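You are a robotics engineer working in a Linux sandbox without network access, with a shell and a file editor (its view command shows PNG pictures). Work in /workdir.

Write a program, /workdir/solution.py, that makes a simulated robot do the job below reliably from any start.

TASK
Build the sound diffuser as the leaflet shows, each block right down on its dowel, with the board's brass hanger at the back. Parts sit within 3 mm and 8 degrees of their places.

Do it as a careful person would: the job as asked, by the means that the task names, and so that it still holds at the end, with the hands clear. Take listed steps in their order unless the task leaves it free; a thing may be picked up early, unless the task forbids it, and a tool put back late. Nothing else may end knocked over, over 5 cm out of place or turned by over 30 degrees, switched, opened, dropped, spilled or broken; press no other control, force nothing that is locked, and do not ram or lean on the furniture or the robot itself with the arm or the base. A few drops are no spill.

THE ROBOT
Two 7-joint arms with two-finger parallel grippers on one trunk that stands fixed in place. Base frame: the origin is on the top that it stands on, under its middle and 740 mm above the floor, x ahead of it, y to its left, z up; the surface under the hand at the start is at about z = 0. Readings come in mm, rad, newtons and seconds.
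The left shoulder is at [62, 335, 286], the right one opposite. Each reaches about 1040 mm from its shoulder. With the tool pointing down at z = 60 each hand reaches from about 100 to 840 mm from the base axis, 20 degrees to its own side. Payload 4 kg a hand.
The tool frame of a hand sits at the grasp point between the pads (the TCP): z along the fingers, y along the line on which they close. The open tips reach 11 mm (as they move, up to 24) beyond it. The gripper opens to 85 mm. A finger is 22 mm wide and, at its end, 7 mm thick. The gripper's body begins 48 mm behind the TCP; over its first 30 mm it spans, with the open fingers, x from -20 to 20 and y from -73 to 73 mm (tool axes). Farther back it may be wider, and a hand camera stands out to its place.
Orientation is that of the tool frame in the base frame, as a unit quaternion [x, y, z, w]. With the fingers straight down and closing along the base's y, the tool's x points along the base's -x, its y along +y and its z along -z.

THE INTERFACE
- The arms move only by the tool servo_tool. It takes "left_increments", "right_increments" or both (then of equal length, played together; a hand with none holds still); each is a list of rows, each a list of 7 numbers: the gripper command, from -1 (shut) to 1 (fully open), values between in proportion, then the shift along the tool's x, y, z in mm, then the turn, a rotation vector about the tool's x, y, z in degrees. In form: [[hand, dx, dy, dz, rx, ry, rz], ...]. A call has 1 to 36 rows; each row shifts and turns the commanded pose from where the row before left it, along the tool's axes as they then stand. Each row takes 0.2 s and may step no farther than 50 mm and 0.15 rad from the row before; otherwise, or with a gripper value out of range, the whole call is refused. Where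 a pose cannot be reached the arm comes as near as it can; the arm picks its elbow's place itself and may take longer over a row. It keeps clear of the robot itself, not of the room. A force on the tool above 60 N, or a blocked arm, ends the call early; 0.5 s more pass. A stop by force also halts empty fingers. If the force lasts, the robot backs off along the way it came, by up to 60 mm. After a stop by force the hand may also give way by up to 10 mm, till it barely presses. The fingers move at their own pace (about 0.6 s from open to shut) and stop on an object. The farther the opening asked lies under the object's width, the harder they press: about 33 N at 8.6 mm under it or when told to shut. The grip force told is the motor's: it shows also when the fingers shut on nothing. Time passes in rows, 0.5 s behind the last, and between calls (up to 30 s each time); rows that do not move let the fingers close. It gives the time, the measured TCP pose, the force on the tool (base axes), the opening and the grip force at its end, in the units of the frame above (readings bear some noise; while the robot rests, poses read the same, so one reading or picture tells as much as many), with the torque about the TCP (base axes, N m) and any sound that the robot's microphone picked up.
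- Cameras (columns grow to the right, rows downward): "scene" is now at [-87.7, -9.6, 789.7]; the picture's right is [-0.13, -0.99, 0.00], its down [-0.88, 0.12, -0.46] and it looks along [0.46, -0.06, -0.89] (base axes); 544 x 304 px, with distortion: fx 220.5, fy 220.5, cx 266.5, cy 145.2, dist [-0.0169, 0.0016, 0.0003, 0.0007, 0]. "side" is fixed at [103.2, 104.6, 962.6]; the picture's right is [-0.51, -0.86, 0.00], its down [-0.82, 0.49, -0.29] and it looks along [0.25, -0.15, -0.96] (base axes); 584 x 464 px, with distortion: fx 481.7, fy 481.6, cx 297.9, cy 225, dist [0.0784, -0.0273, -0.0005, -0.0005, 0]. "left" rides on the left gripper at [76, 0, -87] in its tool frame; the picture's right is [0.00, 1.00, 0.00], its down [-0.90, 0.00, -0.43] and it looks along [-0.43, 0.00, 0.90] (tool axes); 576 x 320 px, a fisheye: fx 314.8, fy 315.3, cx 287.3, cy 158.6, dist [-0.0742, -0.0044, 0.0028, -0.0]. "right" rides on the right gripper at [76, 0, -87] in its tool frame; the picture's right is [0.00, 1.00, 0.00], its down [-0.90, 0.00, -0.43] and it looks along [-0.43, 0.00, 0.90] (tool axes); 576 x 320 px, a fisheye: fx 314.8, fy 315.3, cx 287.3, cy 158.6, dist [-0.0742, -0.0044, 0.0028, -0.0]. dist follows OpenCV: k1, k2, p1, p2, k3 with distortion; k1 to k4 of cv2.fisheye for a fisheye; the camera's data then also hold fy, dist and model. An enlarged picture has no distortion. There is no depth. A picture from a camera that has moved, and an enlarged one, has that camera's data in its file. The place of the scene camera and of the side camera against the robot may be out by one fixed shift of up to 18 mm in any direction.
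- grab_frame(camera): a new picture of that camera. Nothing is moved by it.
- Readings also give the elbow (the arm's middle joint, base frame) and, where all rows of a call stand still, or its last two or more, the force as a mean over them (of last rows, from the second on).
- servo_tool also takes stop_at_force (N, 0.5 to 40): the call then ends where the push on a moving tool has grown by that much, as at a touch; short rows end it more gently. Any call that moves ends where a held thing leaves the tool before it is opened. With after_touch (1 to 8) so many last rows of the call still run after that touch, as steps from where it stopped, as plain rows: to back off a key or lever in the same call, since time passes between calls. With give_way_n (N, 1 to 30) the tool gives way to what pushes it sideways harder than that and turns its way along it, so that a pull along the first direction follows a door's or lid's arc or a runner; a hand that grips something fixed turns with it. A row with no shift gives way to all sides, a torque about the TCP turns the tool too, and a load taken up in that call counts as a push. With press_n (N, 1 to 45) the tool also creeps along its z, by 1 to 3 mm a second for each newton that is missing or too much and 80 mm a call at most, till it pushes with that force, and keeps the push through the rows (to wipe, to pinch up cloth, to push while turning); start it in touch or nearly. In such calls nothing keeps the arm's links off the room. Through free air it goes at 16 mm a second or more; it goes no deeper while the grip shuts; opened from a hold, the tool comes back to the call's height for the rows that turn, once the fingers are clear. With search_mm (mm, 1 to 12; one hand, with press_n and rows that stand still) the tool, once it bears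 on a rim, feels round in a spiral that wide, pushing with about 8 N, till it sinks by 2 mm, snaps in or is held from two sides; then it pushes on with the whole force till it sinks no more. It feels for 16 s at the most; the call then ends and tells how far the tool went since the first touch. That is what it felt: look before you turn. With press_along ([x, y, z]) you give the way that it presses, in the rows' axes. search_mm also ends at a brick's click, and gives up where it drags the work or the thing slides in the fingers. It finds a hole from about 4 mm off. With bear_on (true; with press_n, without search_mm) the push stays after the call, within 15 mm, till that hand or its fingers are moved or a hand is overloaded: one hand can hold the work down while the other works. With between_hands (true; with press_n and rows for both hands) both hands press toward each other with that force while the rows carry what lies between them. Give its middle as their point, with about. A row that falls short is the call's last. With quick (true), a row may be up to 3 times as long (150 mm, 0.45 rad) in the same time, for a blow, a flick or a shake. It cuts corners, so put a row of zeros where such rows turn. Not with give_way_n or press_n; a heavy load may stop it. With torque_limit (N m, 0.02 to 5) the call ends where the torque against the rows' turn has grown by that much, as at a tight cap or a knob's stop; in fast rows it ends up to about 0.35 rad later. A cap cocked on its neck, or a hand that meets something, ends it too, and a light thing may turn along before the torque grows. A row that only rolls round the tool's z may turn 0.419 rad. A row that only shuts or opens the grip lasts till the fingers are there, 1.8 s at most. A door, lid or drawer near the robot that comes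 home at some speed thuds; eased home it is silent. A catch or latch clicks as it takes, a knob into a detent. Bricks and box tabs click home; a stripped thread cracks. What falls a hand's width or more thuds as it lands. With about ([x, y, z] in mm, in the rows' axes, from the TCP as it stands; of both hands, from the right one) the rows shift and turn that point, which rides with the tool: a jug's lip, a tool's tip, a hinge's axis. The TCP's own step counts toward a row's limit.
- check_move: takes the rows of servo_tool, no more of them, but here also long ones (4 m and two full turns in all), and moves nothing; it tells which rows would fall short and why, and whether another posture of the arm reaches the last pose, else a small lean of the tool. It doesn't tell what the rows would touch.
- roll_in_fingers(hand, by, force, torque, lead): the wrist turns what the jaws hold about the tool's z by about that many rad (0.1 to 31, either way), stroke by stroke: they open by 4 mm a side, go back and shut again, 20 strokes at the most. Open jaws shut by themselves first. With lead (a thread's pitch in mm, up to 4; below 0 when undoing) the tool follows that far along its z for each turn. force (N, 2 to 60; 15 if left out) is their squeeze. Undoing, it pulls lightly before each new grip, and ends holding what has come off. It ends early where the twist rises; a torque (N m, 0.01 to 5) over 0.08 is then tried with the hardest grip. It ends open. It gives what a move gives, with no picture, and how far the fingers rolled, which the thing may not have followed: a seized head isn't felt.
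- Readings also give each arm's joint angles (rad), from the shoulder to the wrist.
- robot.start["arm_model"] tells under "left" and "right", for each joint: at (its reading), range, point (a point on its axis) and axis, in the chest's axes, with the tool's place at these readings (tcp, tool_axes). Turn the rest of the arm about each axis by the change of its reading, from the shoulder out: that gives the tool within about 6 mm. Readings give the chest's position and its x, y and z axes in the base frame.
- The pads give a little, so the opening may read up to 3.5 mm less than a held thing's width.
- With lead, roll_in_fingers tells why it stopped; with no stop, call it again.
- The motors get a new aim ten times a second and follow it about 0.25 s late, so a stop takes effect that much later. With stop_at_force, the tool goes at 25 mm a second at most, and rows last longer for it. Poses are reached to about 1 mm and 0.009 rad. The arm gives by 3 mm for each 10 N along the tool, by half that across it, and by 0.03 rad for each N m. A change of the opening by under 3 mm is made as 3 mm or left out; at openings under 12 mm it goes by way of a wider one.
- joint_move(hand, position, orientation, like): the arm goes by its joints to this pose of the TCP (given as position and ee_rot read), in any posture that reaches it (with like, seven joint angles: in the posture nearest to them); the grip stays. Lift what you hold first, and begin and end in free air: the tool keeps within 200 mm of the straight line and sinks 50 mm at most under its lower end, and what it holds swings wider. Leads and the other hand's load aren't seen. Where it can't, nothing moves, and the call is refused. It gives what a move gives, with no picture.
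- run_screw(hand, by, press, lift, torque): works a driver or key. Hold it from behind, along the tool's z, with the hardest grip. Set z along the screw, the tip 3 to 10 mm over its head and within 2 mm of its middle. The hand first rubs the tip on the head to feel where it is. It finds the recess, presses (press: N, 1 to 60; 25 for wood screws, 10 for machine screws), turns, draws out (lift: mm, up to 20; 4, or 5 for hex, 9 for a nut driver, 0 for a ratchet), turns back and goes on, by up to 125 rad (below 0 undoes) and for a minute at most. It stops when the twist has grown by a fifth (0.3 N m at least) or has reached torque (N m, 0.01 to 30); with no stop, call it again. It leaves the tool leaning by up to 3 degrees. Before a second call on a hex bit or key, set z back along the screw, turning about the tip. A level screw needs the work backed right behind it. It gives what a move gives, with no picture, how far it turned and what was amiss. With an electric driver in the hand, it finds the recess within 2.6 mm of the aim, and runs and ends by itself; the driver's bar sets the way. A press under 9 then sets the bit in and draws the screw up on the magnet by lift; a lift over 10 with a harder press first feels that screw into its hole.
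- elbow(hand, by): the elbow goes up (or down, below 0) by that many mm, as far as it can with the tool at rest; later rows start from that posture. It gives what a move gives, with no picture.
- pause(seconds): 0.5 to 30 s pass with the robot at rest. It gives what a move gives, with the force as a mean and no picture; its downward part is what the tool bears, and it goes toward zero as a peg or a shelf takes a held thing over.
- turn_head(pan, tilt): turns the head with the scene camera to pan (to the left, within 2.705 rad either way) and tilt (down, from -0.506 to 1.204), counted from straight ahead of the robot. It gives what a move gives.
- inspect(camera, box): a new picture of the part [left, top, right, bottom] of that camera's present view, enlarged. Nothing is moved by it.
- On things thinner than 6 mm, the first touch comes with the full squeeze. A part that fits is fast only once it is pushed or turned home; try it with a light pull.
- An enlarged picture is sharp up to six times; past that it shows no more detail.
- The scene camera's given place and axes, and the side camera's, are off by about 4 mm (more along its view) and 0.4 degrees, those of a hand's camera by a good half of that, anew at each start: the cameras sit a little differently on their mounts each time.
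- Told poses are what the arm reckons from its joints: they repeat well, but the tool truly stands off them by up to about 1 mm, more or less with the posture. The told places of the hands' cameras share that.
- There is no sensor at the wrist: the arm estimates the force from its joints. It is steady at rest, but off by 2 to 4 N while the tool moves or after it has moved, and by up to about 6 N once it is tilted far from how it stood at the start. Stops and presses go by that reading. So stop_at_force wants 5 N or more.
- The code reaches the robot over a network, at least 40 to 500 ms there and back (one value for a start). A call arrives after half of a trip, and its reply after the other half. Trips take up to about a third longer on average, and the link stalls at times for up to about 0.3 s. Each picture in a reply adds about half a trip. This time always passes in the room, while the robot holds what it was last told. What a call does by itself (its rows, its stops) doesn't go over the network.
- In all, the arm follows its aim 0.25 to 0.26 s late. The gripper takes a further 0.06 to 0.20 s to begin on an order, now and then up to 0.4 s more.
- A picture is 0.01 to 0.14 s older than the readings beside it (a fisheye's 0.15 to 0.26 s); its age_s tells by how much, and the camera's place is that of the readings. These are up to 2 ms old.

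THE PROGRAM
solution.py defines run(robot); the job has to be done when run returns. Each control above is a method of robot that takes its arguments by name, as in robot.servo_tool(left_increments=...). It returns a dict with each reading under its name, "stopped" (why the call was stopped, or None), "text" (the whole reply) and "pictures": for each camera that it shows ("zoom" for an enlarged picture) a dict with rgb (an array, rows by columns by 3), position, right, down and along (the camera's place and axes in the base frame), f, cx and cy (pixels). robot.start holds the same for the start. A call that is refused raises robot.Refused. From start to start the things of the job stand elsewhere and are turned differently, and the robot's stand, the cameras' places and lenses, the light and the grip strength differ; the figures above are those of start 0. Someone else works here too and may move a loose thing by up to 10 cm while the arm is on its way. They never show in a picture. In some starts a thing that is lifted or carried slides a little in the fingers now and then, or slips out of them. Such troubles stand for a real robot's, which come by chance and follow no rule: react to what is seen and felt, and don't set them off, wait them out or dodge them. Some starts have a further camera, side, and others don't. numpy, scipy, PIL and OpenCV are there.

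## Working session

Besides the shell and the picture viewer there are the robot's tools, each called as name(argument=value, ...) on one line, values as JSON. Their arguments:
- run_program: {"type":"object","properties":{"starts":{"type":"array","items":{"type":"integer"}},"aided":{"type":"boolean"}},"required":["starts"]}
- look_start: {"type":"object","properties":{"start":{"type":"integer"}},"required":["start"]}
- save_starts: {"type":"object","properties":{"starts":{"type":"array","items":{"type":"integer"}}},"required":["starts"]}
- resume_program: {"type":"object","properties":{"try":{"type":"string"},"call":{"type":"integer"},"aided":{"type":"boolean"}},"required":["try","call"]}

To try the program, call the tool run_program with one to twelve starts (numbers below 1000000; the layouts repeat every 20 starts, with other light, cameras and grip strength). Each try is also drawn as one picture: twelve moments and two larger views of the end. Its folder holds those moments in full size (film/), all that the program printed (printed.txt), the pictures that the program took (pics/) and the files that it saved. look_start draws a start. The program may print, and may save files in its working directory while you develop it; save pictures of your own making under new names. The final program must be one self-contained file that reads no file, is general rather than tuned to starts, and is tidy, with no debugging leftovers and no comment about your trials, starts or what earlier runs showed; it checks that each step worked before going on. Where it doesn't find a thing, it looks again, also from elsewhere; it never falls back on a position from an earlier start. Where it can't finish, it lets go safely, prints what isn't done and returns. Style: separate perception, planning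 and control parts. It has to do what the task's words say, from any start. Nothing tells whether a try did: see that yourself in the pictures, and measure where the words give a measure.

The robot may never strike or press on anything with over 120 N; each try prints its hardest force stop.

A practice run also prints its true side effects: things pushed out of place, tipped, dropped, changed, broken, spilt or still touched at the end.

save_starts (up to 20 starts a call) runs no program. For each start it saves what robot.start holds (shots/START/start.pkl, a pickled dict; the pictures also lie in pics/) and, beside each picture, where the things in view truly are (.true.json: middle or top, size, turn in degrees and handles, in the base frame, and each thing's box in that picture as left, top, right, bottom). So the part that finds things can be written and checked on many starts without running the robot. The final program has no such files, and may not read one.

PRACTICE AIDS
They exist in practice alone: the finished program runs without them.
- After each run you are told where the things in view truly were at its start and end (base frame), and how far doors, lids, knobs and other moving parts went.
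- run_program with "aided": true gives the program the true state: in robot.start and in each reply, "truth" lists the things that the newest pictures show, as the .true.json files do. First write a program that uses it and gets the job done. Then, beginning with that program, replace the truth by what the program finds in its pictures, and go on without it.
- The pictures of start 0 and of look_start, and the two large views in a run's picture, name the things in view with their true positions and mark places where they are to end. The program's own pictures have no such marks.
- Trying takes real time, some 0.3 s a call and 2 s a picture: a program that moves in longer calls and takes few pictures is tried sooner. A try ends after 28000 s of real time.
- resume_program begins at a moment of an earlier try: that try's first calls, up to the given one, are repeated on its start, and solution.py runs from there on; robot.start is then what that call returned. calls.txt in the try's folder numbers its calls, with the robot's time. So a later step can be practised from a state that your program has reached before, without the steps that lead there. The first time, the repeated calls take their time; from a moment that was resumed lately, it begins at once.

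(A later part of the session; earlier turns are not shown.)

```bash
        for lean in np.radians([0, 10, 20, 30, 40]):
            for option in self.transfers(blocks, goals, [grasp_pose(kind, a) for a in {lean, -lean}]):
                pair = blocks.index(option.block), cells.index(option.cell)
                if option.cost < costs[pair]:
                    costs[pair], best[pair] = option.cost, option
            chosen = [best[pair] for pair in zip(*linear_sum_assignment(costs)) if pair in best]
            if chosen and len(chosen) == min(costs.shape) and cheapest(chosen).cost < 6 + 6 * lean:
                break
        return cheapest(chosen)

    def table_goals(self, block, lying):
        """Poses for a block at a few roomy places on the table."""
        site = self.site
        spots = Ground.XY[::4, ::4].reshape(-1, 2)
        spots = spots[((spots > [150, site.low[1] + 30]) & (spots < site.high - 50)).all(axis=1)]
        points = np.c_[spots, np.full(len(spots), 10.0)]
        room = np.min([solid.distance(points) for solid in site.solids(but=block) + [TRUNK]], axis=0)
        merit = np.minimum(room, 90) - 0.06 * np.linalg.norm(spots - block.xy, axis=1)
        merit[room < 12 + np.hypot(WIDTH, HEIGHT[block.kind] if lying else WIDTH) / 2] = -FAR
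        rest = shift(z=WIDTH / 2) @ turn("y", QUARTER) if lying else shift(z=HEIGHT[block.kind] / 2)
        goals = []
        for _ in range(6):
            if merit.max() > -FAR:
                spot = spots[merit.argmax()]
                merit[np.linalg.norm(spots - spot, axis=1) < 70] = -FAR
                goals += [(None, planar(*spot, k * np.pi / 4) @ rest) for k in range(8 if lying else 2)]
        return goals

    def to_table(self, block):
        """Stands a block at a free place; one that is the wrong way up is first laid down there."""
        grasps = all_round_grasps(block.kind)
        options = self.transfers([block], self.table_goals(block, lying=False), grasps)
        if not options and not block.standing:
            options = self.transfers([block], self.table_goals(block, lying=True), grasps)
        return cheapest([option for option in options
                         if max(gap(option.goal, block.pose) / np.array([40, 0.5])) > 1])

    def unloading(self, side, load):
        """Where the block in an arm's fingers can be set down; or None."""
        block = Block(load.kind, self.arms[side].pose @ load.pose)
        for lying in (False, True):
            puts = list(self.puts(side, self.table_goals(block, lying), inverse(load.pose), self.site.solids()))
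            if puts:
                return min(puts, key=lambda put: put[0])[2]
        return None

    def in_the_way(self, block):
        """The loose blocks and the cells of seated ones that keep the hand from a block, best to move first."""
        site, options = self.site, []
        others = {other: other for other in site.loose if other is not block}
        others.update({cell: site.seated_block(cell) for cell in site.seated})
        for side, grasp, turned in itertools.product(self.arms, all_round_grasps(block.kind), QUARTER_TURNS):
            tool = block.pose @ turned @ grasp
            cost = self.pose_cost(side, tool, NARROW, [board_box(site.board)] + site.dowels(), 6.0)
            if cost < np.inf:
                hand = np.vstack([apply(pose, hand_points(NARROW)) for pose in (tool, backed_off(tool))])
                hits = [key for key, other in others.items() if nearest(hand, [other.box]) < 3.5]
                cost += sum(15 if key in site.seated else 5 for key in hits)
                options.append((cost, sorted(hits, key=lambda key: -others[key].top)))
        options.sort(key=lambda option: option[0])
        return list(dict.fromkeys(key for _, hits in options for key in hits))

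'''+s[b:]
s=s.replace('''in the board's frame if it goes to a cell

''','''in the board's frame if it goes to a cell

    def likeness(self, other):
        same_way = 1 + (self.side == other.side and np.allclose(self.grasp, other.grasp))
        return same_way * ((self.block is other.block) + 0.5 * (self.cell == other.cell))


def cheapest(transfers):
    return min(transfers, key=lambda transfer: transfer.cost, default=None)

''')
s=s.replace('''    def __init__(self, site, kinematics):
        self.site = site
        self.kinematics = kinematics
''','''    def __init__(self, site, arms):
        self.site, self.arms = site, arms
        self.kinematics = {side: arm.kinematics for side, arm in arms.items()}
        self.failed = []            # transfers that did not work
''')
a=s.index('    def search_viewpoint');b=s.index('    def board_place')
s=s[:a]+'''    def viewpoints_round(self, xy):
        """An arm, and poses from which its camera sees a place from different sides."""
        options = []
        for side, arm in self.arms.items():
            radius, azimuth = self.bearing(side, xy)
            rolls = np.array([2.3, 0.8, -0.8, -2.3]) * np.copysign(1, self.roll(side, arm.pose))
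            poses = []
            for roll in rolls:
                aside = np.array([np.cos(azimuth + roll), np.sin(azimuth + roll)])
                tries = (self.viewpoint(side, xy + by * aside, self.hover_height() + 45, roll) for by in (35, 0, -40))
                poses += itertools.islice((pose for pose in tries if pose is not None), 1)
            options.append((len(poses) - abs(radius - 450) / 150 - 0.3 * arm.parked, side, poses))
        return max(options, key=lambda option: option[0])[1:]

    def search_viewpoint(self, visited):
        """The arm and pose from which its camera sees the most of what is least well seen; or None."""
        site = self.site
        weights = site.unseen[::3, ::3].flatten()
        spots = np.c_[Ground.XY[::3, ::3].reshape(-1, 2), np.full(len(weights), 10.0)]
        weights *= Box.between([80, site.right_end(), 0], [*site.high + 30, 20]).distance(spots) < 0
        for solid in site.solids() + [TRUNK]:
            weights *= solid.distance(spots) > 20
        options = []
        for side, radius, azimuth, roll in itertools.product(
                self.arms, (290, 430), np.arange(-1.5, 1.6, 0.3), (0.0, -1.4, 1.4)):
            tool = self.polar(side, radius, azimuth, 250.0, roll)
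            middle = apply(tool, [-30, 0, 240])
            if all(np.linalg.norm(middle - other) > 70 for other in visited):
                options.append((weights @ (np.linalg.norm(spots - middle, axis=1) < 170), side, tool, middle))
        for _, side, tool, middle in sorted(options, key=lambda option: -option[0]):
            if self.viewpoint(side, tool[:2, 3], tool[2, 3], self.roll(side, tool)) is not None:
                visited.append(middle)
                return side, tool
        return None

'''+s[b:]
s=s.replace("site.loose_solids(), rise)\n                       for pose","site.loose_solids(), 12.0)\n                       for pose")
open('src/c_planning.py','w').write(s)

s=open('src/d_control.py').read()
s=s.replace("        self.grip = 1.0\n","        self.grip = 1.0\n        self.parked = False\n        self.load = None                    # the block in the fingers, in the tool's frame\n")
s=s[:s.index('    def swing(')]+'''    def swing(self, pose):
        """Goes to a pose by the joints, with the elbow up."""
        posture = self.kinematics.posture(pose, margin=0.0)
        if posture is None:
            raise Setback("a pose is out of reach")
        order = dict(hand=self.side, position=pose[:3, 3].tolist(), like=posture.tolist(),
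                     orientation=Rotation.from_matrix(pose[:3, :3]).as_quat().tolist())
        try:
            stopped = self.body.call("joint_move", **order)
        except Setback:
            self.slide(raised(shift(*(pose - self.pose)[:3, 3] / 2) @ self.pose, 20))
            stopped = self.body.call("joint_move", **order)
        self.aim = (self.pose if stopped else pose)[:3, :3]
        self.check_arrival(pose, stopped)

    def slide(self, *poses, pace=25.0):
        """Goes through poses in straight lines, `pace` mm a row."""
        self.check_arrival(poses[-1], self._follow(poses, pace))

    def feel(self, *poses, pace=25.0, force=TOUCH):
        """Goes through poses in straight lines until the tool meets something."""
        self._follow(poses, pace, stop_at_force=force)

    def _follow(self, poses, pace, **options):
        start, aim, steps = self.pose, self.aim, []
        offset = start[:3, :3].T @ aim
        for a, b in zip((start,) + poses, poses):
            distance, angle = gap(a, b)
            count = min(int(max(distance / pace, angle / 0.1)) + 1, 36 // len(poses))
            spin = Rotation.from_matrix(aim.T @ b[:3, :3] @ offset).as_rotvec() / count
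            for _ in range(count):
                steps.append(np.r_[aim.T @ (b[:3, 3] - a[:3, 3]) / count, np.degrees(spin)])
                aim = aim @ Rotation.from_rotvec(spin).as_matrix()
        stopped = self.play(steps, **options)
        self.aim = aim if gap(self.pose, poses[-1])[1] < 0.03 else self.pose[:3, :3]
        return stopped

    def check_arrival(self, pose, stopped):
        if gap(self.pose, pose)[0] > 10:
            raise Setback(f"the {self.side} arm did not arrive ({stopped or 'it fell short'})")


'''
open('src/d_control.py','w').write(s)
E
cat > src/e_job.py <<'E'
# ======================================================================================
# The job
# ======================================================================================

MOST_STEPS = 90
MOST_SETBACKS = 20
HOME_WITHIN = 1.5           # a block this near to the board's face is right down
IN_THE_MOUTH = DOWEL_TOP - BOARD_TOP - 0.8      # below this height the dowel has entered the hole


class Mover:
    """Takes the arms through free air, one at a time."""

    def __init__(self, arms, planner):
        self.arms, self.planner = arms, planner

    def go(self, side, pose):
        self.park(OTHER[side])
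        self._travel(self.arms[side], pose)

    def park(self, *sides):
        for side in sides or self.arms:
            arm = self.arms[side]
            pose = self.planner.parking(side, self.planner.roll(side, arm.pose))
            if not arm.parked or gap(arm.pose, pose)[0] > 15:
                self._travel(arm, pose)
                arm.parked = True

    def _travel(self, arm, pose):
        if arm.kinematics.posture(pose) is None:
            raise Setback("a pose is out of reach")
        arm.parked = False
        for station in self.planner.route(arm.side, arm.joints, pose, arm.opening, arm.load and arm.load.box):
            arm.swing(station)

    def aloft(self, arm, pose):
        """The pose, raised till the hand and its load clear every block."""
        if arm.load is None:
            return above(pose, self.planner.hover_height())
        lowest = arm.load.box.moved(pose).corners()[:, 2].min()
        return raised(pose, max(self.planner.carry_height() - lowest, 0))

    def withdraw(self, arm):
        if gap(self.aloft(arm, arm.pose), arm.pose)[0] > 3:
            clear = backed_off(arm.pose)
            arm.slide(clear, self.aloft(arm, clear))


class Surveyor:
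    """Takes the cameras to where they are needed and keeps the site up to date."""

    def __init__(self, body, site, planner, mover):
        self.body, self.site, self.planner, self.mover = body, site, planner, mover

    def survey(self):
        self.mover.park()
        self.body.face_table()
        votes = self.find_bare_board() + self.calibrate_hand("right")
        self.look_over_table()
        self.read_leaflet()
        self.look_over_table()
        votes += self.calibrate_hand("left")
        if abs(votes) < 0.5:
            raise Stuck("the board's hanger was not found")
        if votes < 0:
            self.site.board = self.site.board @ turn("z", np.pi)
        self.search_table()

    def find_bare_board(self):
        """Finds the board from the head; gives a vote for the hanger's end."""
        for y in (-150, 150, -400):
            view = self.body.look_from_head([[120, y + 350, 0], [120, y - 350, 0], [560, y, 0]])
            rough, match = locate_board(view, {}, [], LEVEL)
            if match > 0.65:
                view = self.body.look_from_head(Box(rough, np.array([150, 150, 0])).corners())
                rough, match = locate_board(view, {}, [], LEVEL)
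            if match > 0.65:
                self.site.board = self.body.calibration.add(view, rough)
                return hanger_vote(view, self.site.board)
        raise Stuck("the board was not found")

    def calibrate_hand(self, side):
        """Shows the bare board to a hand's camera from three sides; gives votes for the hanger's end."""
        site, votes = self.site, []
        sense = np.copysign(1, self.planner.roll(side, self.body.arms[side].pose))
        for roll, z in ((2.0, 200), (0.5, 150), (-1.0, 170)):
            pose = self.planner.viewpoint(side, site.board[:2, 3], z, sense * roll)
            if pose is None:
                continue
            self.mover.go(side, pose)
            view = self.body.look(side)
            rough, match = fit_board(view, site.board, {}, [], LEVEL) if votes else (None, 0.0)
            if match < 0.7:
                rough, match = locate_board(view, {}, [], LEVEL)
            if abs(wrap(yaw_of(rough) - yaw_of(site.board))) > QUARTER:
                rough = rough @ turn("z", np.pi)
            if match > 0.65:
                site.board = self.body.calibration.add(view, rough)
                votes.append(hanger_vote(view, site.board))
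        return sum(votes)

    def read_leaflet(self):
        self.mover.park()
        for aside, half_width in ((0, 240), (-100, 170), (100, 170), (-300, 240), (300, 240)):
            y = self.site.board[1, 3] + aside
            plan = read_plan(self.body.look_from_head(
                [[520, y + half_width, 40], [520, y - half_width, 40], [690, y, 330]]))
            if plan:
                self.site.plan = plan
                return
        raise Stuck("the leaflet could not be read")

    def look_over_table(self):
        """Looks for the blocks and the table's end from the head, with both arms parked."""
        site = self.site
        self.mover.park()
        y = site.board[1, 3]
        for left, right in ((y + 30, y - 490), (y + 400, y - 120)):
            view = self.body.look_from_head([[60, left, 0], [60, right, 0], [540, y, 110]])
            if site.wall is None:
                site.wall = find_table_end(view, min(y - 250, site.low[1]))
            site.take_in(view)

    def look_again(self):
        """Finds everything anew after something unforeseen."""
        site = self.site
        self.mover.park()
        view = self.body.look_from_head(Box(site.board, np.array([220, 240, 0])).corners())
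        if not site.refit_board(view):
            site.doubts.append(site.board[:2, 3])
        elif not site.seated and hanger_vote(view, site.board) < -0.2:
            site.board = site.board @ turn("z", np.pi)
        site.unseen[:] = 1
        self.look_over_table()
        self.search_table()

    def search_table(self):
        """Looks closely at doubtful places, then at what is least well seen while blocks lack."""
        site, visited = self.site, []
        for _ in range(12):
            places = [block.xy for block in site.loose if not block.sure] + site.doubts
            if places:
                self.examine(places[0])
                continue
            found = any(map(site.lacking, KINDS)) and self.planner.search_viewpoint(visited)
            if not found:
                return
            if site.tumbled:
                self.examine(visited[-1][:2])
            else:
                self.mover.go(*found)
                self.body.arms[found[0]].open(85)
                site.take_in(self.body.look(found[0]))

    def examine(self, xy):
        """Looks at a place from several sides."""
        side, poses = self.planner.viewpoints_round(xy)
        views = []
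        for pose in poses:
            self.mover.go(side, pose)
            self.body.arms[side].open(85)
            views.append(self.body.look(side))
        self.mover.park()
        views.append(self.body.look_from_head(Box(shift(*xy, 60), np.array([130, 170, 60])).corners()))
        if np.linalg.norm(xy - self.site.board[:2, 3]) < 120:
            self.site.refit_board(views[0])
        self.site.scrutinise(views, xy)


class Job:
    def __init__(self, robot):
        self.body = Body(robot)
        self.arms = self.body.arms
        self.site = Site()
        self.planner = Planner(self.site, self.arms)
        self.mover = Mover(self.arms, self.planner)
        self.surveyor = Surveyor(self.body, self.site, self.planner, self.mover)

    def run(self):
        self.surveyor.survey()
        setbacks, upset = 0, False
        for _ in range(MOST_STEPS):
            try:
                if upset:
                    self.free_hands()
                    self.surveyor.look_again()
                    upset = False
                if self.step():
                    return
            except Setback as setback:
                setbacks, upset = setbacks + 1, True
                if setbacks > MOST_SETBACKS:
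                    raise
                print(f"Looking again: {setback}.")
        raise Stuck("it takes too many steps")

    def step(self):
        """Does the next thing that the leaflet asks for; tells whether the diffuser is finished."""
        site = self.site
        if not site.seated and abs(yaw_of(site.board)) > np.radians(12):
            self.turn_board()
        elif site.next_kind():
            self.carry_out(self.choose(site.next_kind()))
        else:
            self.surveyor.examine(site.board[:2, 3])
            return site.next_kind() is None
        return False

    def turn_board(self):
        """Lifts the board over the blocks by its two middle dowels and turns the hanger to the back."""
        site, goal = self.site, self.planner.board_place()
        way = self.planner.board_turn(goal)
        if way is None:
            raise Stuck("the board can't be turned")
        side, grasp, stations = way
        arm, planned = self.arms[side], site.board
        self.mover.go(side, self.mover.aloft(arm, planned @ grasp))
        arm.open(BOARD_OPENING)
        if not site.refit_board(self.body.look(side)) or gap(site.board, planned)[0] > 5:
            raise Setback("the board is not where it was")
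        self.grip(arm, site.board @ grasp, DOWEL_PITCH + 2 * DOWEL_RADIUS)
        tumbled, site.tumbled = site.tumbled, True
        arm.slide(stations[0] @ grasp, pace=10)
        for station in stations[1:]:
            if max(gap(arm.pose, station @ grasp) / np.array([4, 0.05])) > 1:
                arm.swing(station @ grasp)
        arm.feel(raised(goal @ grasp, -3), force=TOUCH + 3)
        if arm.pose[2, 3] > BOARD_GRIP_Z + 11:
            raise Setback("the board did not come down on the table")
        arm.open(BOARD_OPENING)
        site.board, site.tumbled = goal, tumbled
        self.mover.withdraw(arm)
        view = self.body.look(side)
        if not site.refit_board(view) or hanger_vote(view, site.board) < -0.2:
            raise Setback("the board does not lie as it was put")

    def choose(self, kind):
        """Fallen blocks come first, then the kind that is due, then whatever is in their way."""
        site, planner = self.site, self.planner
        fallen = sorted((block for block in site.loose if not block.standing), key=lambda block: -block.top)
        due = [block for block in site.blocks(kind) if block.standing]

        def ways():
            for block in fallen:
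                yield block.kind == kind and planner.to_board([block])
                yield planner.to_table(block)
            for block in fallen:
                if board_box(site.board, 400).distance(block.pose[:3, 3]) < 0:
                    yield from clearings(block)
            yield due and planner.to_board(due)
            for block in due:
                yield planner.to_table(block)
            for block in site.blocks(kind):
                yield from clearings(block)

        def clearings(block):
            for other in planner.in_the_way(block):
                if other in site.seated:
                    other = site.unseat(other, site.seated_block(other))
                yield planner.to_table(other)

        transfer = next(filter(None, ways()), None)
        if transfer is None:
            raise Stuck(f"no {kind} block is in reach" if site.blocks(kind) else f"a {kind} block is missing")
        return transfer

    def carry_out(self, transfer):
        if not transfer.block.sure:
            self.surveyor.examine(transfer.block.xy)
            return
        arm = self.arms[transfer.side]
        self.planner.failed.append(transfer)
        self.pick(arm, transfer)
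        if transfer.cell:
            self.insert(arm, transfer.cell, transfer.goal)
        else:
            self.set_down(arm, transfer.goal)
        self.planner.failed.pop()

    def grip(self, arm, tool, width):
        arm.feel(at_height(backed_off(tool), arm.pose[2, 3]), backed_off(tool), tool)
        if gap(arm.pose, tool)[0] > 3:
            raise Setback("the hand met something on its way down")
        opening = arm.opening
        arm.shut()
        if not arm.holds(width):
            arm.open(opening)
            raise Setback("the fingers did not close on the part")

    def pick(self, arm, transfer):
        site, block = self.site, transfer.block
        planned = block.pose
        self.mover.go(arm.side, self.mover.aloft(arm, raised(backed_off(planned @ transfer.grasp), 15)))
        arm.open(transfer.opening)
        if block.standing:
            view = self.body.look(arm.side)
            block.grain = np.inf
            block.sure = site.refit(view, block)
            site.take_in(view)
            hand = apply(block.pose @ transfer.grasp, hand_points(transfer.opening))
            if not block.sure or gap(block.pose, planned)[0] > 15 or nearest(hand, site.solids(but=block)) < 1:
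                raise Setback("the blocks do not stand where they did")
            if site.tumbled and hole_vote(view, block, view.depth([])) > 0.3:
                block.sure = False
                raise Setback("a block stands on its head")
        block.sure = False
        self.grip(arm, block.pose @ transfer.grasp, WIDTH)
        site.loose.remove(block)
        arm.load = Block(block.kind, inverse(transfer.grasp))
        arm.load.pose[[0, 2], 3] = (inverse(arm.pose) @ block.pose)[[0, 2], 3]
        arm.slide(raised(arm.pose, 8), self.mover.aloft(arm, raised(arm.pose, 20)))
        self.check_load(arm)

    @staticmethod
    def check_load(arm):
        if not arm.holds(WIDTH):
            raise Setback("a block slipped out of the fingers")

    def sight_load(self, arm):
        """Measures how the block sits in the fingers; gives the picture."""
        self.check_load(arm)
        view = self.body.look(arm.side)
        held = held_pose(view, Block(arm.load.kind, arm.pose @ arm.load.pose), arm.pose)
        arm.load.pose = inverse(arm.pose) @ held.pose
        return view

    def insert(self, arm, cell, goal):
        site = self.site
        for radius, pecks in ((0.0, 0), (1.5, 4), (2.8, 6)):
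            for _ in range(3):
                over = self.mover.aloft(arm, site.board @ goal @ inverse(arm.load.pose))
                if max(gap(arm.pose, at_height(over, arm.pose[2, 3])) / np.array([12, 0.15])) > 1:
                    self.mover.go(arm.side, over)
                if not site.refit_board(self.sight_load(arm), [arm.load.box.moved(arm.pose)]):
                    raise Setback("the board is not where it was")
                home = site.board @ goal @ inverse(arm.load.pose)
                if max(gap(arm.pose, at_height(home, arm.pose[2, 3])) / np.array([12, 0.15])) <= 1:
                    break
            offsets = [shift(*radius * np.array([np.cos(a), np.sin(a)]))
                       for a in np.linspace(0, 2 * np.pi, pecks, endpoint=False) + np.pi / 4]
            if any(self.push_home(arm, offset @ home) for offset in [np.eye(4)] + offsets):
                return self.release_in(arm, cell)
            arm.slide(self.mover.aloft(arm, arm.pose))
        site.doubts.append(arm.pose[:2, 3])
        raise Setback("a block did not go down on its dowel")

    def push_home(self, arm, home):
        """Lowers the block till it bears; unless it is right down, lifts it off again by a little."""
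        def proud():
            self.check_load(arm)
            return arm.pose[2, 3] - home[2, 3]

        arm.feel(at_height(home, arm.pose[2, 3]), raised(home, -3))
        if HOME_WITHIN < proud() < IN_THE_MOUTH:
            arm.feel(raised(arm.pose, -proud() - 3), pace=2.0, force=2 * TOUCH)
        if proud() <= HOME_WITHIN:
            return True
        arm.slide(raised(arm.pose, 5))
        return False

    def release_in(self, arm, cell):
        """Lets go of a block on its dowel and sees that it stays there."""
        site = self.site
        arm.open(NARROW)
        arm.load = None
        site.note_seated(cell)
        arm.slide(raised(arm.pose, 8), self.mover.aloft(arm, raised(arm.pose, 60)))
        view, block = self.body.look(arm.side), None
        if site.refit_board(view):
            expected = site.seated_block(cell)
            block, _ = Scrutiny([view], expected.kind, site.solids(but=cell)).fit(expected.pose, LEVEL, 1.0)
        if block is None or block.match < 0.3 or not site.sits_in(cell, block):
            site.doubts.append(site.seated_block(cell).xy)
            raise Setback("a block does not seem to sit right")

    def set_down(self, arm, goal):
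        self.mover.go(arm.side, self.mover.aloft(arm, goal @ inverse(arm.load.pose)))
        self.sight_load(arm)
        tool = goal @ inverse(arm.load.pose)
        arm.feel(at_height(tool, arm.pose[2, 3]), raised(tool, -1.5))
        self.check_load(arm)
        if arm.pose[2, 3] > tool[2, 3] + 8:
            raise Setback("a block met something on its way down")
        self.site.loose.append(Block(arm.load.kind, goal))
        self.site.loose[-1].sure = self.site.loose[-1].standing
        arm.open(NARROW)
        arm.load = None
        self.mover.withdraw(arm)

    def free_hands(self):
        """Sets down whatever is still held and takes the hands up out of the way."""
        for arm in self.arms.values():
            if arm.load and not arm.holds(WIDTH):
                arm.load, self.site.tumbled = None, True
                self.site.doubts.append(arm.pose[:2, 3])
            if arm.load:
                self.mover.withdraw(arm)
                goal = self.planner.unloading(arm.side, arm.load)
                if goal is not None:
                    self.set_down(arm, goal)
            if arm.grip < -0.99 and arm.opening > 5:
                self.let_go(arm)
            self.mover.withdraw(arm)

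    def let_go(self, arm):
        """Lowers what the fingers hold till it bears, and opens them."""
        arm.feel(at_height(arm.pose, fingertip(arm.opening) + 5), force=TOUCH + 3)
        arm.open(min(arm.opening + 10, 85))
        arm.load, self.site.tumbled = None, True
        self.site.doubts.append(arm.pose[:2, 3])

    def give_up(self, reason):
        site = self.site
        try:
            self.free_hands()
            self.mover.park()
        except Setback as setback:
            print(f"The hands could not be taken clear: {setback}.")
        print(f"The diffuser is not finished: {reason}.")
        for kind in KINDS:
            for row, column in site.open_cells(kind):
                print(f"Not fitted: the {kind} block in row {row + 1} from the hanger, column {column + 1}.")


def run(robot):
    job = Job(robot)
    try:
        job.run()
    except (Stuck, Setback) as reason:
        job.give_up(reason)
    else:
        print("The diffuser is built.")
E
python - <<'E'
s=open('dev.py').read()
a=s.index("_hook(Planner, 'next_block'");b=s.index("_hook(None, 'held_pose'")
s=s[:a]+'''_hook(Job, 'choose', lambda t, *a, **k: _log('NEXT', t and (t.block.kind, t.side, t.block.pose[:3, 3], t.cell or t.goal[:3, 3], 'cost %.1f lean %.0f' % (t.cost, np.degrees(np.arccos(np.clip(-t.grasp[2, 2], -1, 1)))), t.opening)))
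_hook(Site, 'scrutinise', lambda r, self, views, xy: _log('    SCRUT', xy, len(views), 'lack', [self.lacking(k) for k in KINDS], 'seated', len(self.seated), *[(b.kind, b.pose[:3, 3], np.round(b.pose[:3, 2] * 100), '%.2f' % b.match) for b in self.loose if not b.standing]))
def _sits(r, self, cell, b):
    off = inverse(self.seated_block(cell).pose) @ b.pose
    if np.linalg.norm(off[:3, 3]) < 20: _log('    sits', cell, r, 'm%.2f' % b.match, _p6(off)[[0, 1, 2, 5]])
_hook(Site, 'sits_in', _sits)
_hook(Job, 'push_home', lambda r, self, arm, home: _log('    push', r, _p6(arm.pose @ inverse(home))[3:], (arm.pose - home)[:3, 3]))
'''+s[b:]
s=s.replace("_hook(None, 'fit_board', lambda r, view, pose, *a, **k: _log('    board m%.2f' % r[1], _p6(r[0])[[0, 1, 2, 5]]))","_hook(None, 'fit_board', lambda r, *a, **k: _S.setdefault('bm', []).append('%.2f' % r[1]))\n_hook(Site, 'refit_board', lambda r, self, *a: _log('    board', r, *_S.pop('bm')[-6:], _p6(self.board)[[0, 1, 5]]))")
s=s.replace("    ins = robot.inspect\n","    import builtins\n    globals()['print'] = lambda *a, **k: builtins.print(*a, **k) if k else (_log('PRINT', *a), 'diffuser' in a[0] or 'CRASH' in a[0]) [1] and builtins.print(*a)\n    ins = robot.inspect\n")
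open('dev.py','w').write(s)
s=open('an.py').read()
s=s.replace("'S'*seg.count('search_mm')","'p'*seg.count('push False')+'T'*(not re.search(r'\\(\\d, \\d\\)',seg.split('\\n')[0]))+'X'*seg.count('SCRUT')+'D'*seg.count('DROP')+'S'*seg.count('left the tool')")
open('an.py','w').write(s)
E
cat > drop.py <<'E'
_rng = np.random.default_rng(int(_time.time() * 1000) % 100000 + _os.getpid())
_when = {k: _rng.integers(0, 4) for k in KINDS}
_oins = Job.insert
def _ins(self, arm, cell, goal):
    k = arm.load.kind; _when[k] -= 1
    if _when[k] != -1: return _oins(self, arm, cell, goal)
    over = self.mover.aloft(arm, self.site.board @ goal @ inverse(arm.load.pose)); f = _rng.uniform(.1, 1)
    self.mover.go(arm.side, arm.kinematics.forward(arm.kinematics.posture(arm.pose, 0) * (1 - f) + f * arm.kinematics.posture(over))[2])
    _log('DROP', k, f); arm.open(47); arm.shut(); self.check_load(arm)
Job.insert = _ins
E
./build.sh dev drop.py; python -m pyflakes sol.py 2>&1 | head; python -c "import sol"; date
```

```text
python3.13: No module named pyflakes
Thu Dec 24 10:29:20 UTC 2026
```

run_program(starts=[42,44,48,50,56,59], aided=true)

```text
start 42: the program ran to its end; ended at 2357 s after 979 calls; force stops 0; side effects: none; picture: runs/010_start42/film.png
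truly, at the start (base frame, mm): dowel board middle [406.0, -238.0, 16.0], turned -90.0 degrees; short block middle [310.0, -5.0, 28.0], turned 86.0 degrees; tallest block middle [456.0, -3.0, 53.0], turned 85.0 degrees; shortest block middle [125.0, -21.0, 15.0], turned 90.0 degrees; tall block middle [371.0, 15.0, 40.0], turned 84.0 degrees; short block middle [244.0, -140.0, 28.0], turned 97.0 degrees; tall block middle [372.0, -43.0, 40.0], turned 83.0 degrees; shortest block middle [250.0, -15.0, 15.0], turned 110.0 degrees; tallest block middle [467.0, -76.0, 53.0], turned 111.0 degrees; short block middle [213.0, -317.0, 28.0], turned 59.0 degrees; tallest block middle [451.0, -402.0, 53.0], turned 60.0 degrees; shortest block middle [144.0, -294.0, 15.0], turned 115.0 degrees; tall block middle [378.0, -399.0, 40.0], turned 87.0 degrees; short block middle [301.0, -451.0, 28.0], turned 105.0 degrees; tallest block middle [469.0, -483.0, 53.0], turned 95.0 degrees; shortest block middle [225.0, -455.0, 15.0], turned 80.0 degrees
truly, at the end (base frame, mm): dowel board middle [442.0, -223.0, 16.0], turned -105.0 degrees; short block middle [410.0, -214.0, 46.0], turned 75.0 degrees; tallest block middle [201.0, 13.0, 19.0], turned -7.0 degrees; shortest block middle [459.0, -186.0, 33.0], turned 75.0 degrees; tall block middle [372.0, -204.0, 58.0], turned 76.0 degrees; short block middle [508.0, -158.0, 46.0], turned 169.0 degrees; tall block middle [421.0, -175.0, 58.0], turned 75.0 degrees; shortest block middle [431.0, -137.0, 33.0], turned 69.0 degrees; tallest block middle [449.0, -224.0, 71.0], turned 75.0 degrees; short block middle [382.0, -165.0, 46.0], turned 75.0 degrees; tallest block middle [304.0, -11.0, 19.0], turned -91.0 degrees; shortest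 block middle [487.0, -235.0, 33.0], turned -105.0 degrees; tall block middle [351.0, -281.0, 58.0], turned 74.0 degrees; short block middle [466.0, -312.0, 46.0], turned 165.0 degrees; tallest block middle [428.0, -302.0, 71.0], turned 74.0 degrees; shortest block middle [389.0, -292.0, 33.0], turned 75.0 degrees
The diffuser is not finished: the hand met something on its way down.

start 44: the program ran to its end; ended at 394 s after 156 calls; force stops 0; side effects: none; picture: runs/010_start44/film.png
truly, at the start (base frame, mm): dowel board middle [361.0, -29.0, 16.0], turned -82.0 degrees; short block middle [326.0, 204.0, 28.0], turned -73.0 degrees; tallest block middle [461.0, 222.0, 53.0], turned 91.0 degrees; shortest block middle [225.0, 236.0, 15.0], turned 88.0 degrees; tall block middle [396.0, 196.0, 40.0], turned 97.0 degrees; short block middle [328.0, 140.0, 28.0], turned 92.0 degrees; tall block middle [388.0, 137.0, 40.0], turned 89.0 degrees; shortest block middle [168.0, 127.0, 15.0], turned 108.0 degrees; tallest block middle [468.0, 152.0, 53.0], turned 100.0 degrees; short block middle [289.0, -210.0, 28.0], turned 95.0 degrees; tallest block middle [472.0, -205.0, 53.0], turned 75.0 degrees; shortest block middle [129.0, -93.0, 15.0], turned 108.0 degrees; tall block middle [388.0, -203.0, 40.0], turned 79.0 degrees; short block middle [338.0, -272.0, 28.0], turned 80.0 degrees; tallest block middle [508.0, -296.0, 53.0], turned 100.0 degrees; shortest block middle [139.0, -199.0, 15.0], turned 54.0 degrees
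truly, at the end (base frame, mm): dowel board middle [362.0, -29.0, 16.0], turned -81.0 degrees; short block middle [326.0, 204.0, 28.0], turned -73.0 degrees; tallest block middle [461.0, 222.0, 53.0], turned 91.0 degrees; shortest block middle [409.0, -22.0, 33.0], turned 9.0 degrees; tall block middle [396.0, 196.0, 40.0], turned 97.0 degrees; short block middle [328.0, 140.0, 28.0], turned 92.0 degrees; tall block middle [388.0, 137.0, 40.0], turned 89.0 degrees; shortest block middle [363.0, 12.0, 33.0], turned 9.0 degrees; tallest block middle [468.0, 152.0, 53.0], turned 100.0 degrees; short block middle [289.0, -210.0, 28.0], turned 95.0 degrees; tallest block middle [472.0, -205.0, 53.0], turned 75.0 degrees; shortest block middle [297.0, -79.0, 33.0], turned 99.0 degrees; tall block middle [388.0, -203.0, 40.0], turned 79.0 degrees; short block middle [338.0, -272.0, 28.0], turned 80.0 degrees; tallest block middle [508.0, -296.0, 53.0], turned 100.0 degrees; shortest block middle [342.0, -113.0, 33.0], turned 99.0 degrees
The diffuser is not finished: no cream block is in reach.

start 48: the program ran to its end; ended at 599 s after 283 calls; force stops 0; side effects: dif block1e is still touched; picture: runs/010_start48/film.png
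truly, at the start (base frame, mm): dowel board middle [383.0, -71.0, 16.0], turned 87.0 degrees; short block middle [296.0, 164.0, 28.0], turned 107.0 degrees; tallest block middle [470.0, 177.0, 53.0], turned 76.0 degrees; shortest block middle [120.0, 120.0, 15.0], turned 81.0 degrees; tall block middle [367.0, 145.0, 40.0], turned 103.0 degrees; short block middle [188.0, -9.0, 28.0], turned 69.0 degrees; tall block middle [374.0, 88.0, 40.0], turned 91.0 degrees; shortest block middle [182.0, 77.0, 15.0], turned 76.0 degrees; tallest block middle [445.0, 117.0, 53.0], turned 92.0 degrees; short block middle [201.0, -184.0, 28.0], turned 90.0 degrees; tallest block middle [453.0, -259.0, 53.0], turned 106.0 degrees; shortest block middle [135.0, -183.0, 15.0], turned 71.0 degrees; tall block middle [381.0, -241.0, 40.0], turned 83.0 degrees; short block middle [173.0, -294.0, 28.0], turned 86.0 degrees; tallest block middle [484.0, -347.0, 53.0], turned 111.0 degrees; shortest block middle [302.0, -287.0, 15.0], turned 59.0 degrees
truly, at the end (base frame, mm): dowel board middle [395.0, -70.0, 16.0], turned -90.0 degrees; short block middle [296.0, 164.0, 28.0], turned 107.0 degrees; tallest block middle [470.0, 177.0, 53.0], turned 76.0 degrees; shortest block middle [31.0, 100.0, 15.0], turned 83.0 degrees; tall block middle [367.0, 145.0, 40.0], turned 103.0 degrees; short block middle [188.0, -9.0, 28.0], turned 69.0 degrees; tall block middle [374.0, 88.0, 40.0], turned 91.0 degrees; shortest block middle [402.0, -30.0, 33.0], turned 91.0 degrees; tallest block middle [445.0, 117.0, 53.0], turned 92.0 degrees; short block middle [209.0, -108.0, 28.0], turned 89.0 degrees; tallest block middle [453.0, -259.0, 53.0], turned 106.0 degrees; shortest block middle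 [443.0, -69.0, 33.0], turned 90.0 degrees; tall block middle [385.0, -240.0, 40.0], turned 76.0 degrees; short block middle [173.0, -294.0, 28.0], turned 86.0 degrees; tallest block middle [484.0, -347.0, 53.0], turned 111.0 degrees; shortest block middle [363.0, -150.0, 33.0], turned 91.0 degrees
The diffuser is not finished: joint_move was refused: it found no way there; nothing moved.

start 50: the program ran to its end; ended at 34 s after 22 calls; force stops 0; side effects: none; picture: runs/010_start50/film.png
truly, at the start (base frame, mm): dowel board middle [352.0, -327.0, 16.0], turned -87.0 degrees; short block middle [337.0, -78.0, 28.0], turned 88.0 degrees; tallest block middle [462.0, -83.0, 53.0], turned 70.0 degrees; shortest block middle [232.0, -73.0, 15.0], turned 54.0 degrees; tall block middle [395.0, -83.0, 40.0], turned 105.0 degrees; short block middle [300.0, -148.0, 28.0], turned 119.0 degrees; tall block middle [423.0, -148.0, 40.0], turned 88.0 degrees; shortest block middle [125.0, -229.0, 15.0], turned 69.0 degrees; tallest block middle [486.0, -152.0, 53.0], turned 97.0 degrees; short block middle [303.0, -496.0, 28.0], turned 89.0 degrees; tallest block middle [447.0, -507.0, 53.0], turned 63.0 degrees; shortest block middle [138.0, -405.0, 15.0], turned 107.0 degrees; tall block middle [375.0, -510.0, 40.0], turned 90.0 degrees; short block middle [299.0, -577.0, 28.0], turned 68.0 degrees; tallest block middle [438.0, -582.0, 53.0], turned 92.0 degrees; shortest block middle [105.0, -492.0, 15.0], turned 64.0 degrees
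truly, at the end (base frame, mm): dowel board middle [352.0, -327.0, 16.0], turned -87.0 degrees; short block middle [337.0, -78.0, 28.0], turned 88.0 degrees; tallest block middle [462.0, -83.0, 53.0], turned 70.0 degrees; shortest block middle [232.0, -73.0, 15.0], turned 54.0 degrees; tall block middle [395.0, -83.0, 40.0], turned 105.0 degrees; short block middle [300.0, -148.0, 28.0], turned 119.0 degrees; tall block middle [423.0, -148.0, 40.0], turned 88.0 degrees; shortest block middle [125.0, -229.0, 15.0], turned 69.0 degrees; tallest block middle [486.0, -152.0, 53.0], turned 97.0 degrees; short block middle [303.0, -496.0, 28.0], turned 89.0 degrees; tallest block middle [447.0, -507.0, 53.0], turned 63.0 degrees; shortest block middle [138.0, -405.0, 15.0], turned 107.0 degrees; tall block middle [375.0, -510.0, 40.0], turned 90.0 degrees; short block middle [299.0, -577.0, 28.0], turned 68.0 degrees; tallest block middle [438.0, -582.0, 53.0], turned 92.0 degrees; shortest block middle [105.0, -492.0, 15.0], turned 64.0 degrees
The diffuser is not finished: the leaflet could not be read.

start 56: the program ran to its end; ended at 943 s after 403 calls; force stops 0; side effects: va small3 tipped; va power1 tipped; va small3 was pushed out of place; va power1 was pushed out of place; dif block1b is still touched; picture: runs/010_start56/film.png
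truly, at the start (base frame, mm): dowel board middle [388.0, -31.0, 16.0], turned -85.0 degrees; short block middle [306.0, 204.0, 28.0], turned 77.0 degrees; tallest block middle [444.0, 207.0, 53.0], turned 74.0 degrees; shortest block middle [181.0, 215.0, 15.0], turned 78.0 degrees; tall block middle [370.0, 252.0, 40.0], turned 86.0 degrees; short block middle [190.0, 18.0, 28.0], turned 110.0 degrees; tall block middle [423.0, 130.0, 40.0], turned 96.0 degrees; shortest block middle [366.0, 132.0, 15.0], turned 91.0 degrees; tallest block middle [484.0, 136.0, 53.0], turned 94.0 degrees; short block middle [220.0, -106.0, 28.0], turned 122.0 degrees; tallest block middle [469.0, -192.0, 53.0], turned 100.0 degrees; shortest block middle [184.0, -170.0, 15.0], turned 85.0 degrees; tall block middle [368.0, -209.0, 40.0], turned 89.0 degrees; short block middle [310.0, -265.0, 28.0], turned 84.0 degrees; tallest block middle [474.0, -263.0, 53.0], turned 92.0 degrees; shortest block middle [297.0, -205.0, 15.0], turned 90.0 degrees
truly, at the end (base frame, mm): dowel board middle [387.0, -31.0, 16.0], turned -85.0 degrees; short block middle [304.0, 196.0, 28.0], turned 72.0 degrees; tallest block middle [444.0, 207.0, 53.0], turned 74.0 degrees; shortest block middle [349.0, 46.0, 33.0], turned 94.0 degrees; tall block middle [267.0, 132.0, 40.0], turned 90.0 degrees; short block middle [190.0, 18.0, 28.0], turned 110.0 degrees; tall block middle [172.0, 242.0, 40.0], turned 45.0 degrees; shortest block middle [237.0, -222.0, 174.0], turned -135.0 degrees; tallest block middle [484.0, 136.0, 53.0], turned 94.0 degrees; short block middle [219.0, -107.0, 28.0], turned 120.0 degrees; tallest block middle [469.0, -192.0, 53.0], turned 100.0 degrees; shortest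 block middle [361.0, -113.0, 33.0], turned 95.0 degrees; tall block middle [368.0, -209.0, 40.0], turned 89.0 degrees; short block middle [198.0, 133.0, 28.0], turned 90.0 degrees; tallest block middle [474.0, -263.0, 53.0], turned 92.0 degrees; shortest block middle [434.0, -27.0, 33.0], turned 95.0 degrees
The diffuser is not finished: joint_move was refused: it found no way there; nothing moved.

start 59: the program ran to its end; ended at 2505 s after 1138 calls; force stops 0; side effects: dif block2c is still touched; picture: runs/010_start59/film.png
truly, at the start (base frame, mm): dowel board middle [299.0, -76.0, 16.0], turned -83.0 degrees; short block middle [290.0, 174.0, 28.0], turned 113.0 degrees; tallest block middle [447.0, 164.0, 53.0], turned 78.0 degrees; shortest block middle [124.0, 103.0, 15.0], turned 91.0 degrees; tall block middle [358.0, 180.0, 40.0], turned 95.0 degrees; short block middle [242.0, 93.0, 28.0], turned 97.0 degrees; tall block middle [342.0, 94.0, 40.0], turned 107.0 degrees; shortest block middle [105.0, -43.0, 15.0], turned 119.0 degrees; tallest block middle [406.0, 93.0, 53.0], turned 92.0 degrees; short block middle [244.0, -243.0, 28.0], turned 95.0 degrees; tallest block middle [388.0, -245.0, 53.0], turned 109.0 degrees; shortest block middle [74.0, -164.0, 15.0], turned 60.0 degrees; tall block middle [325.0, -242.0, 40.0], turned 86.0 degrees; short block middle [261.0, -337.0, 28.0], turned 106.0 degrees; tallest block middle [443.0, -320.0, 53.0], turned 79.0 degrees; shortest block middle [146.0, -294.0, 15.0], turned 76.0 degrees
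truly, at the end (base frame, mm): dowel board middle [299.0, -76.0, 16.0], turned -83.0 degrees; short block middle [290.0, 174.0, 28.0], turned 113.0 degrees; tallest block middle [447.0, 164.0, 53.0], turned 78.0 degrees; shortest block middle [257.0, 0.0, 33.0], turned 97.0 degrees; tall block middle [358.0, 180.0, 40.0], turned 95.0 degrees; short block middle [355.0, -150.0, 46.0], turned 97.0 degrees; tall block middle [342.0, 94.0, 40.0], turned 107.0 degrees; shortest block middle [232.0, -125.0, 33.0], turned 97.0 degrees; tallest block middle [406.0, 93.0, 53.0], turned 92.0 degrees; short block middle [172.0, -332.0, 193.0], turned 130.0 degrees; tallest block middle [391.0, -245.0, 53.0], turned 117.0 degrees; shortest block middle [275.0, -160.0, 33.0], turned 97.0 degrees; tall block middle [326.0, -241.0, 40.0], turned 88.0 degrees; short block middle [311.0, -115.0, 46.0], turned -174.0 degrees; tallest block middle [443.0, -320.0, 53.0], turned 79.0 degrees; shortest block middle [301.0, -36.0, 33.0], turned 97.0 degrees
The diffuser is not finished: it takes too many steps.
```

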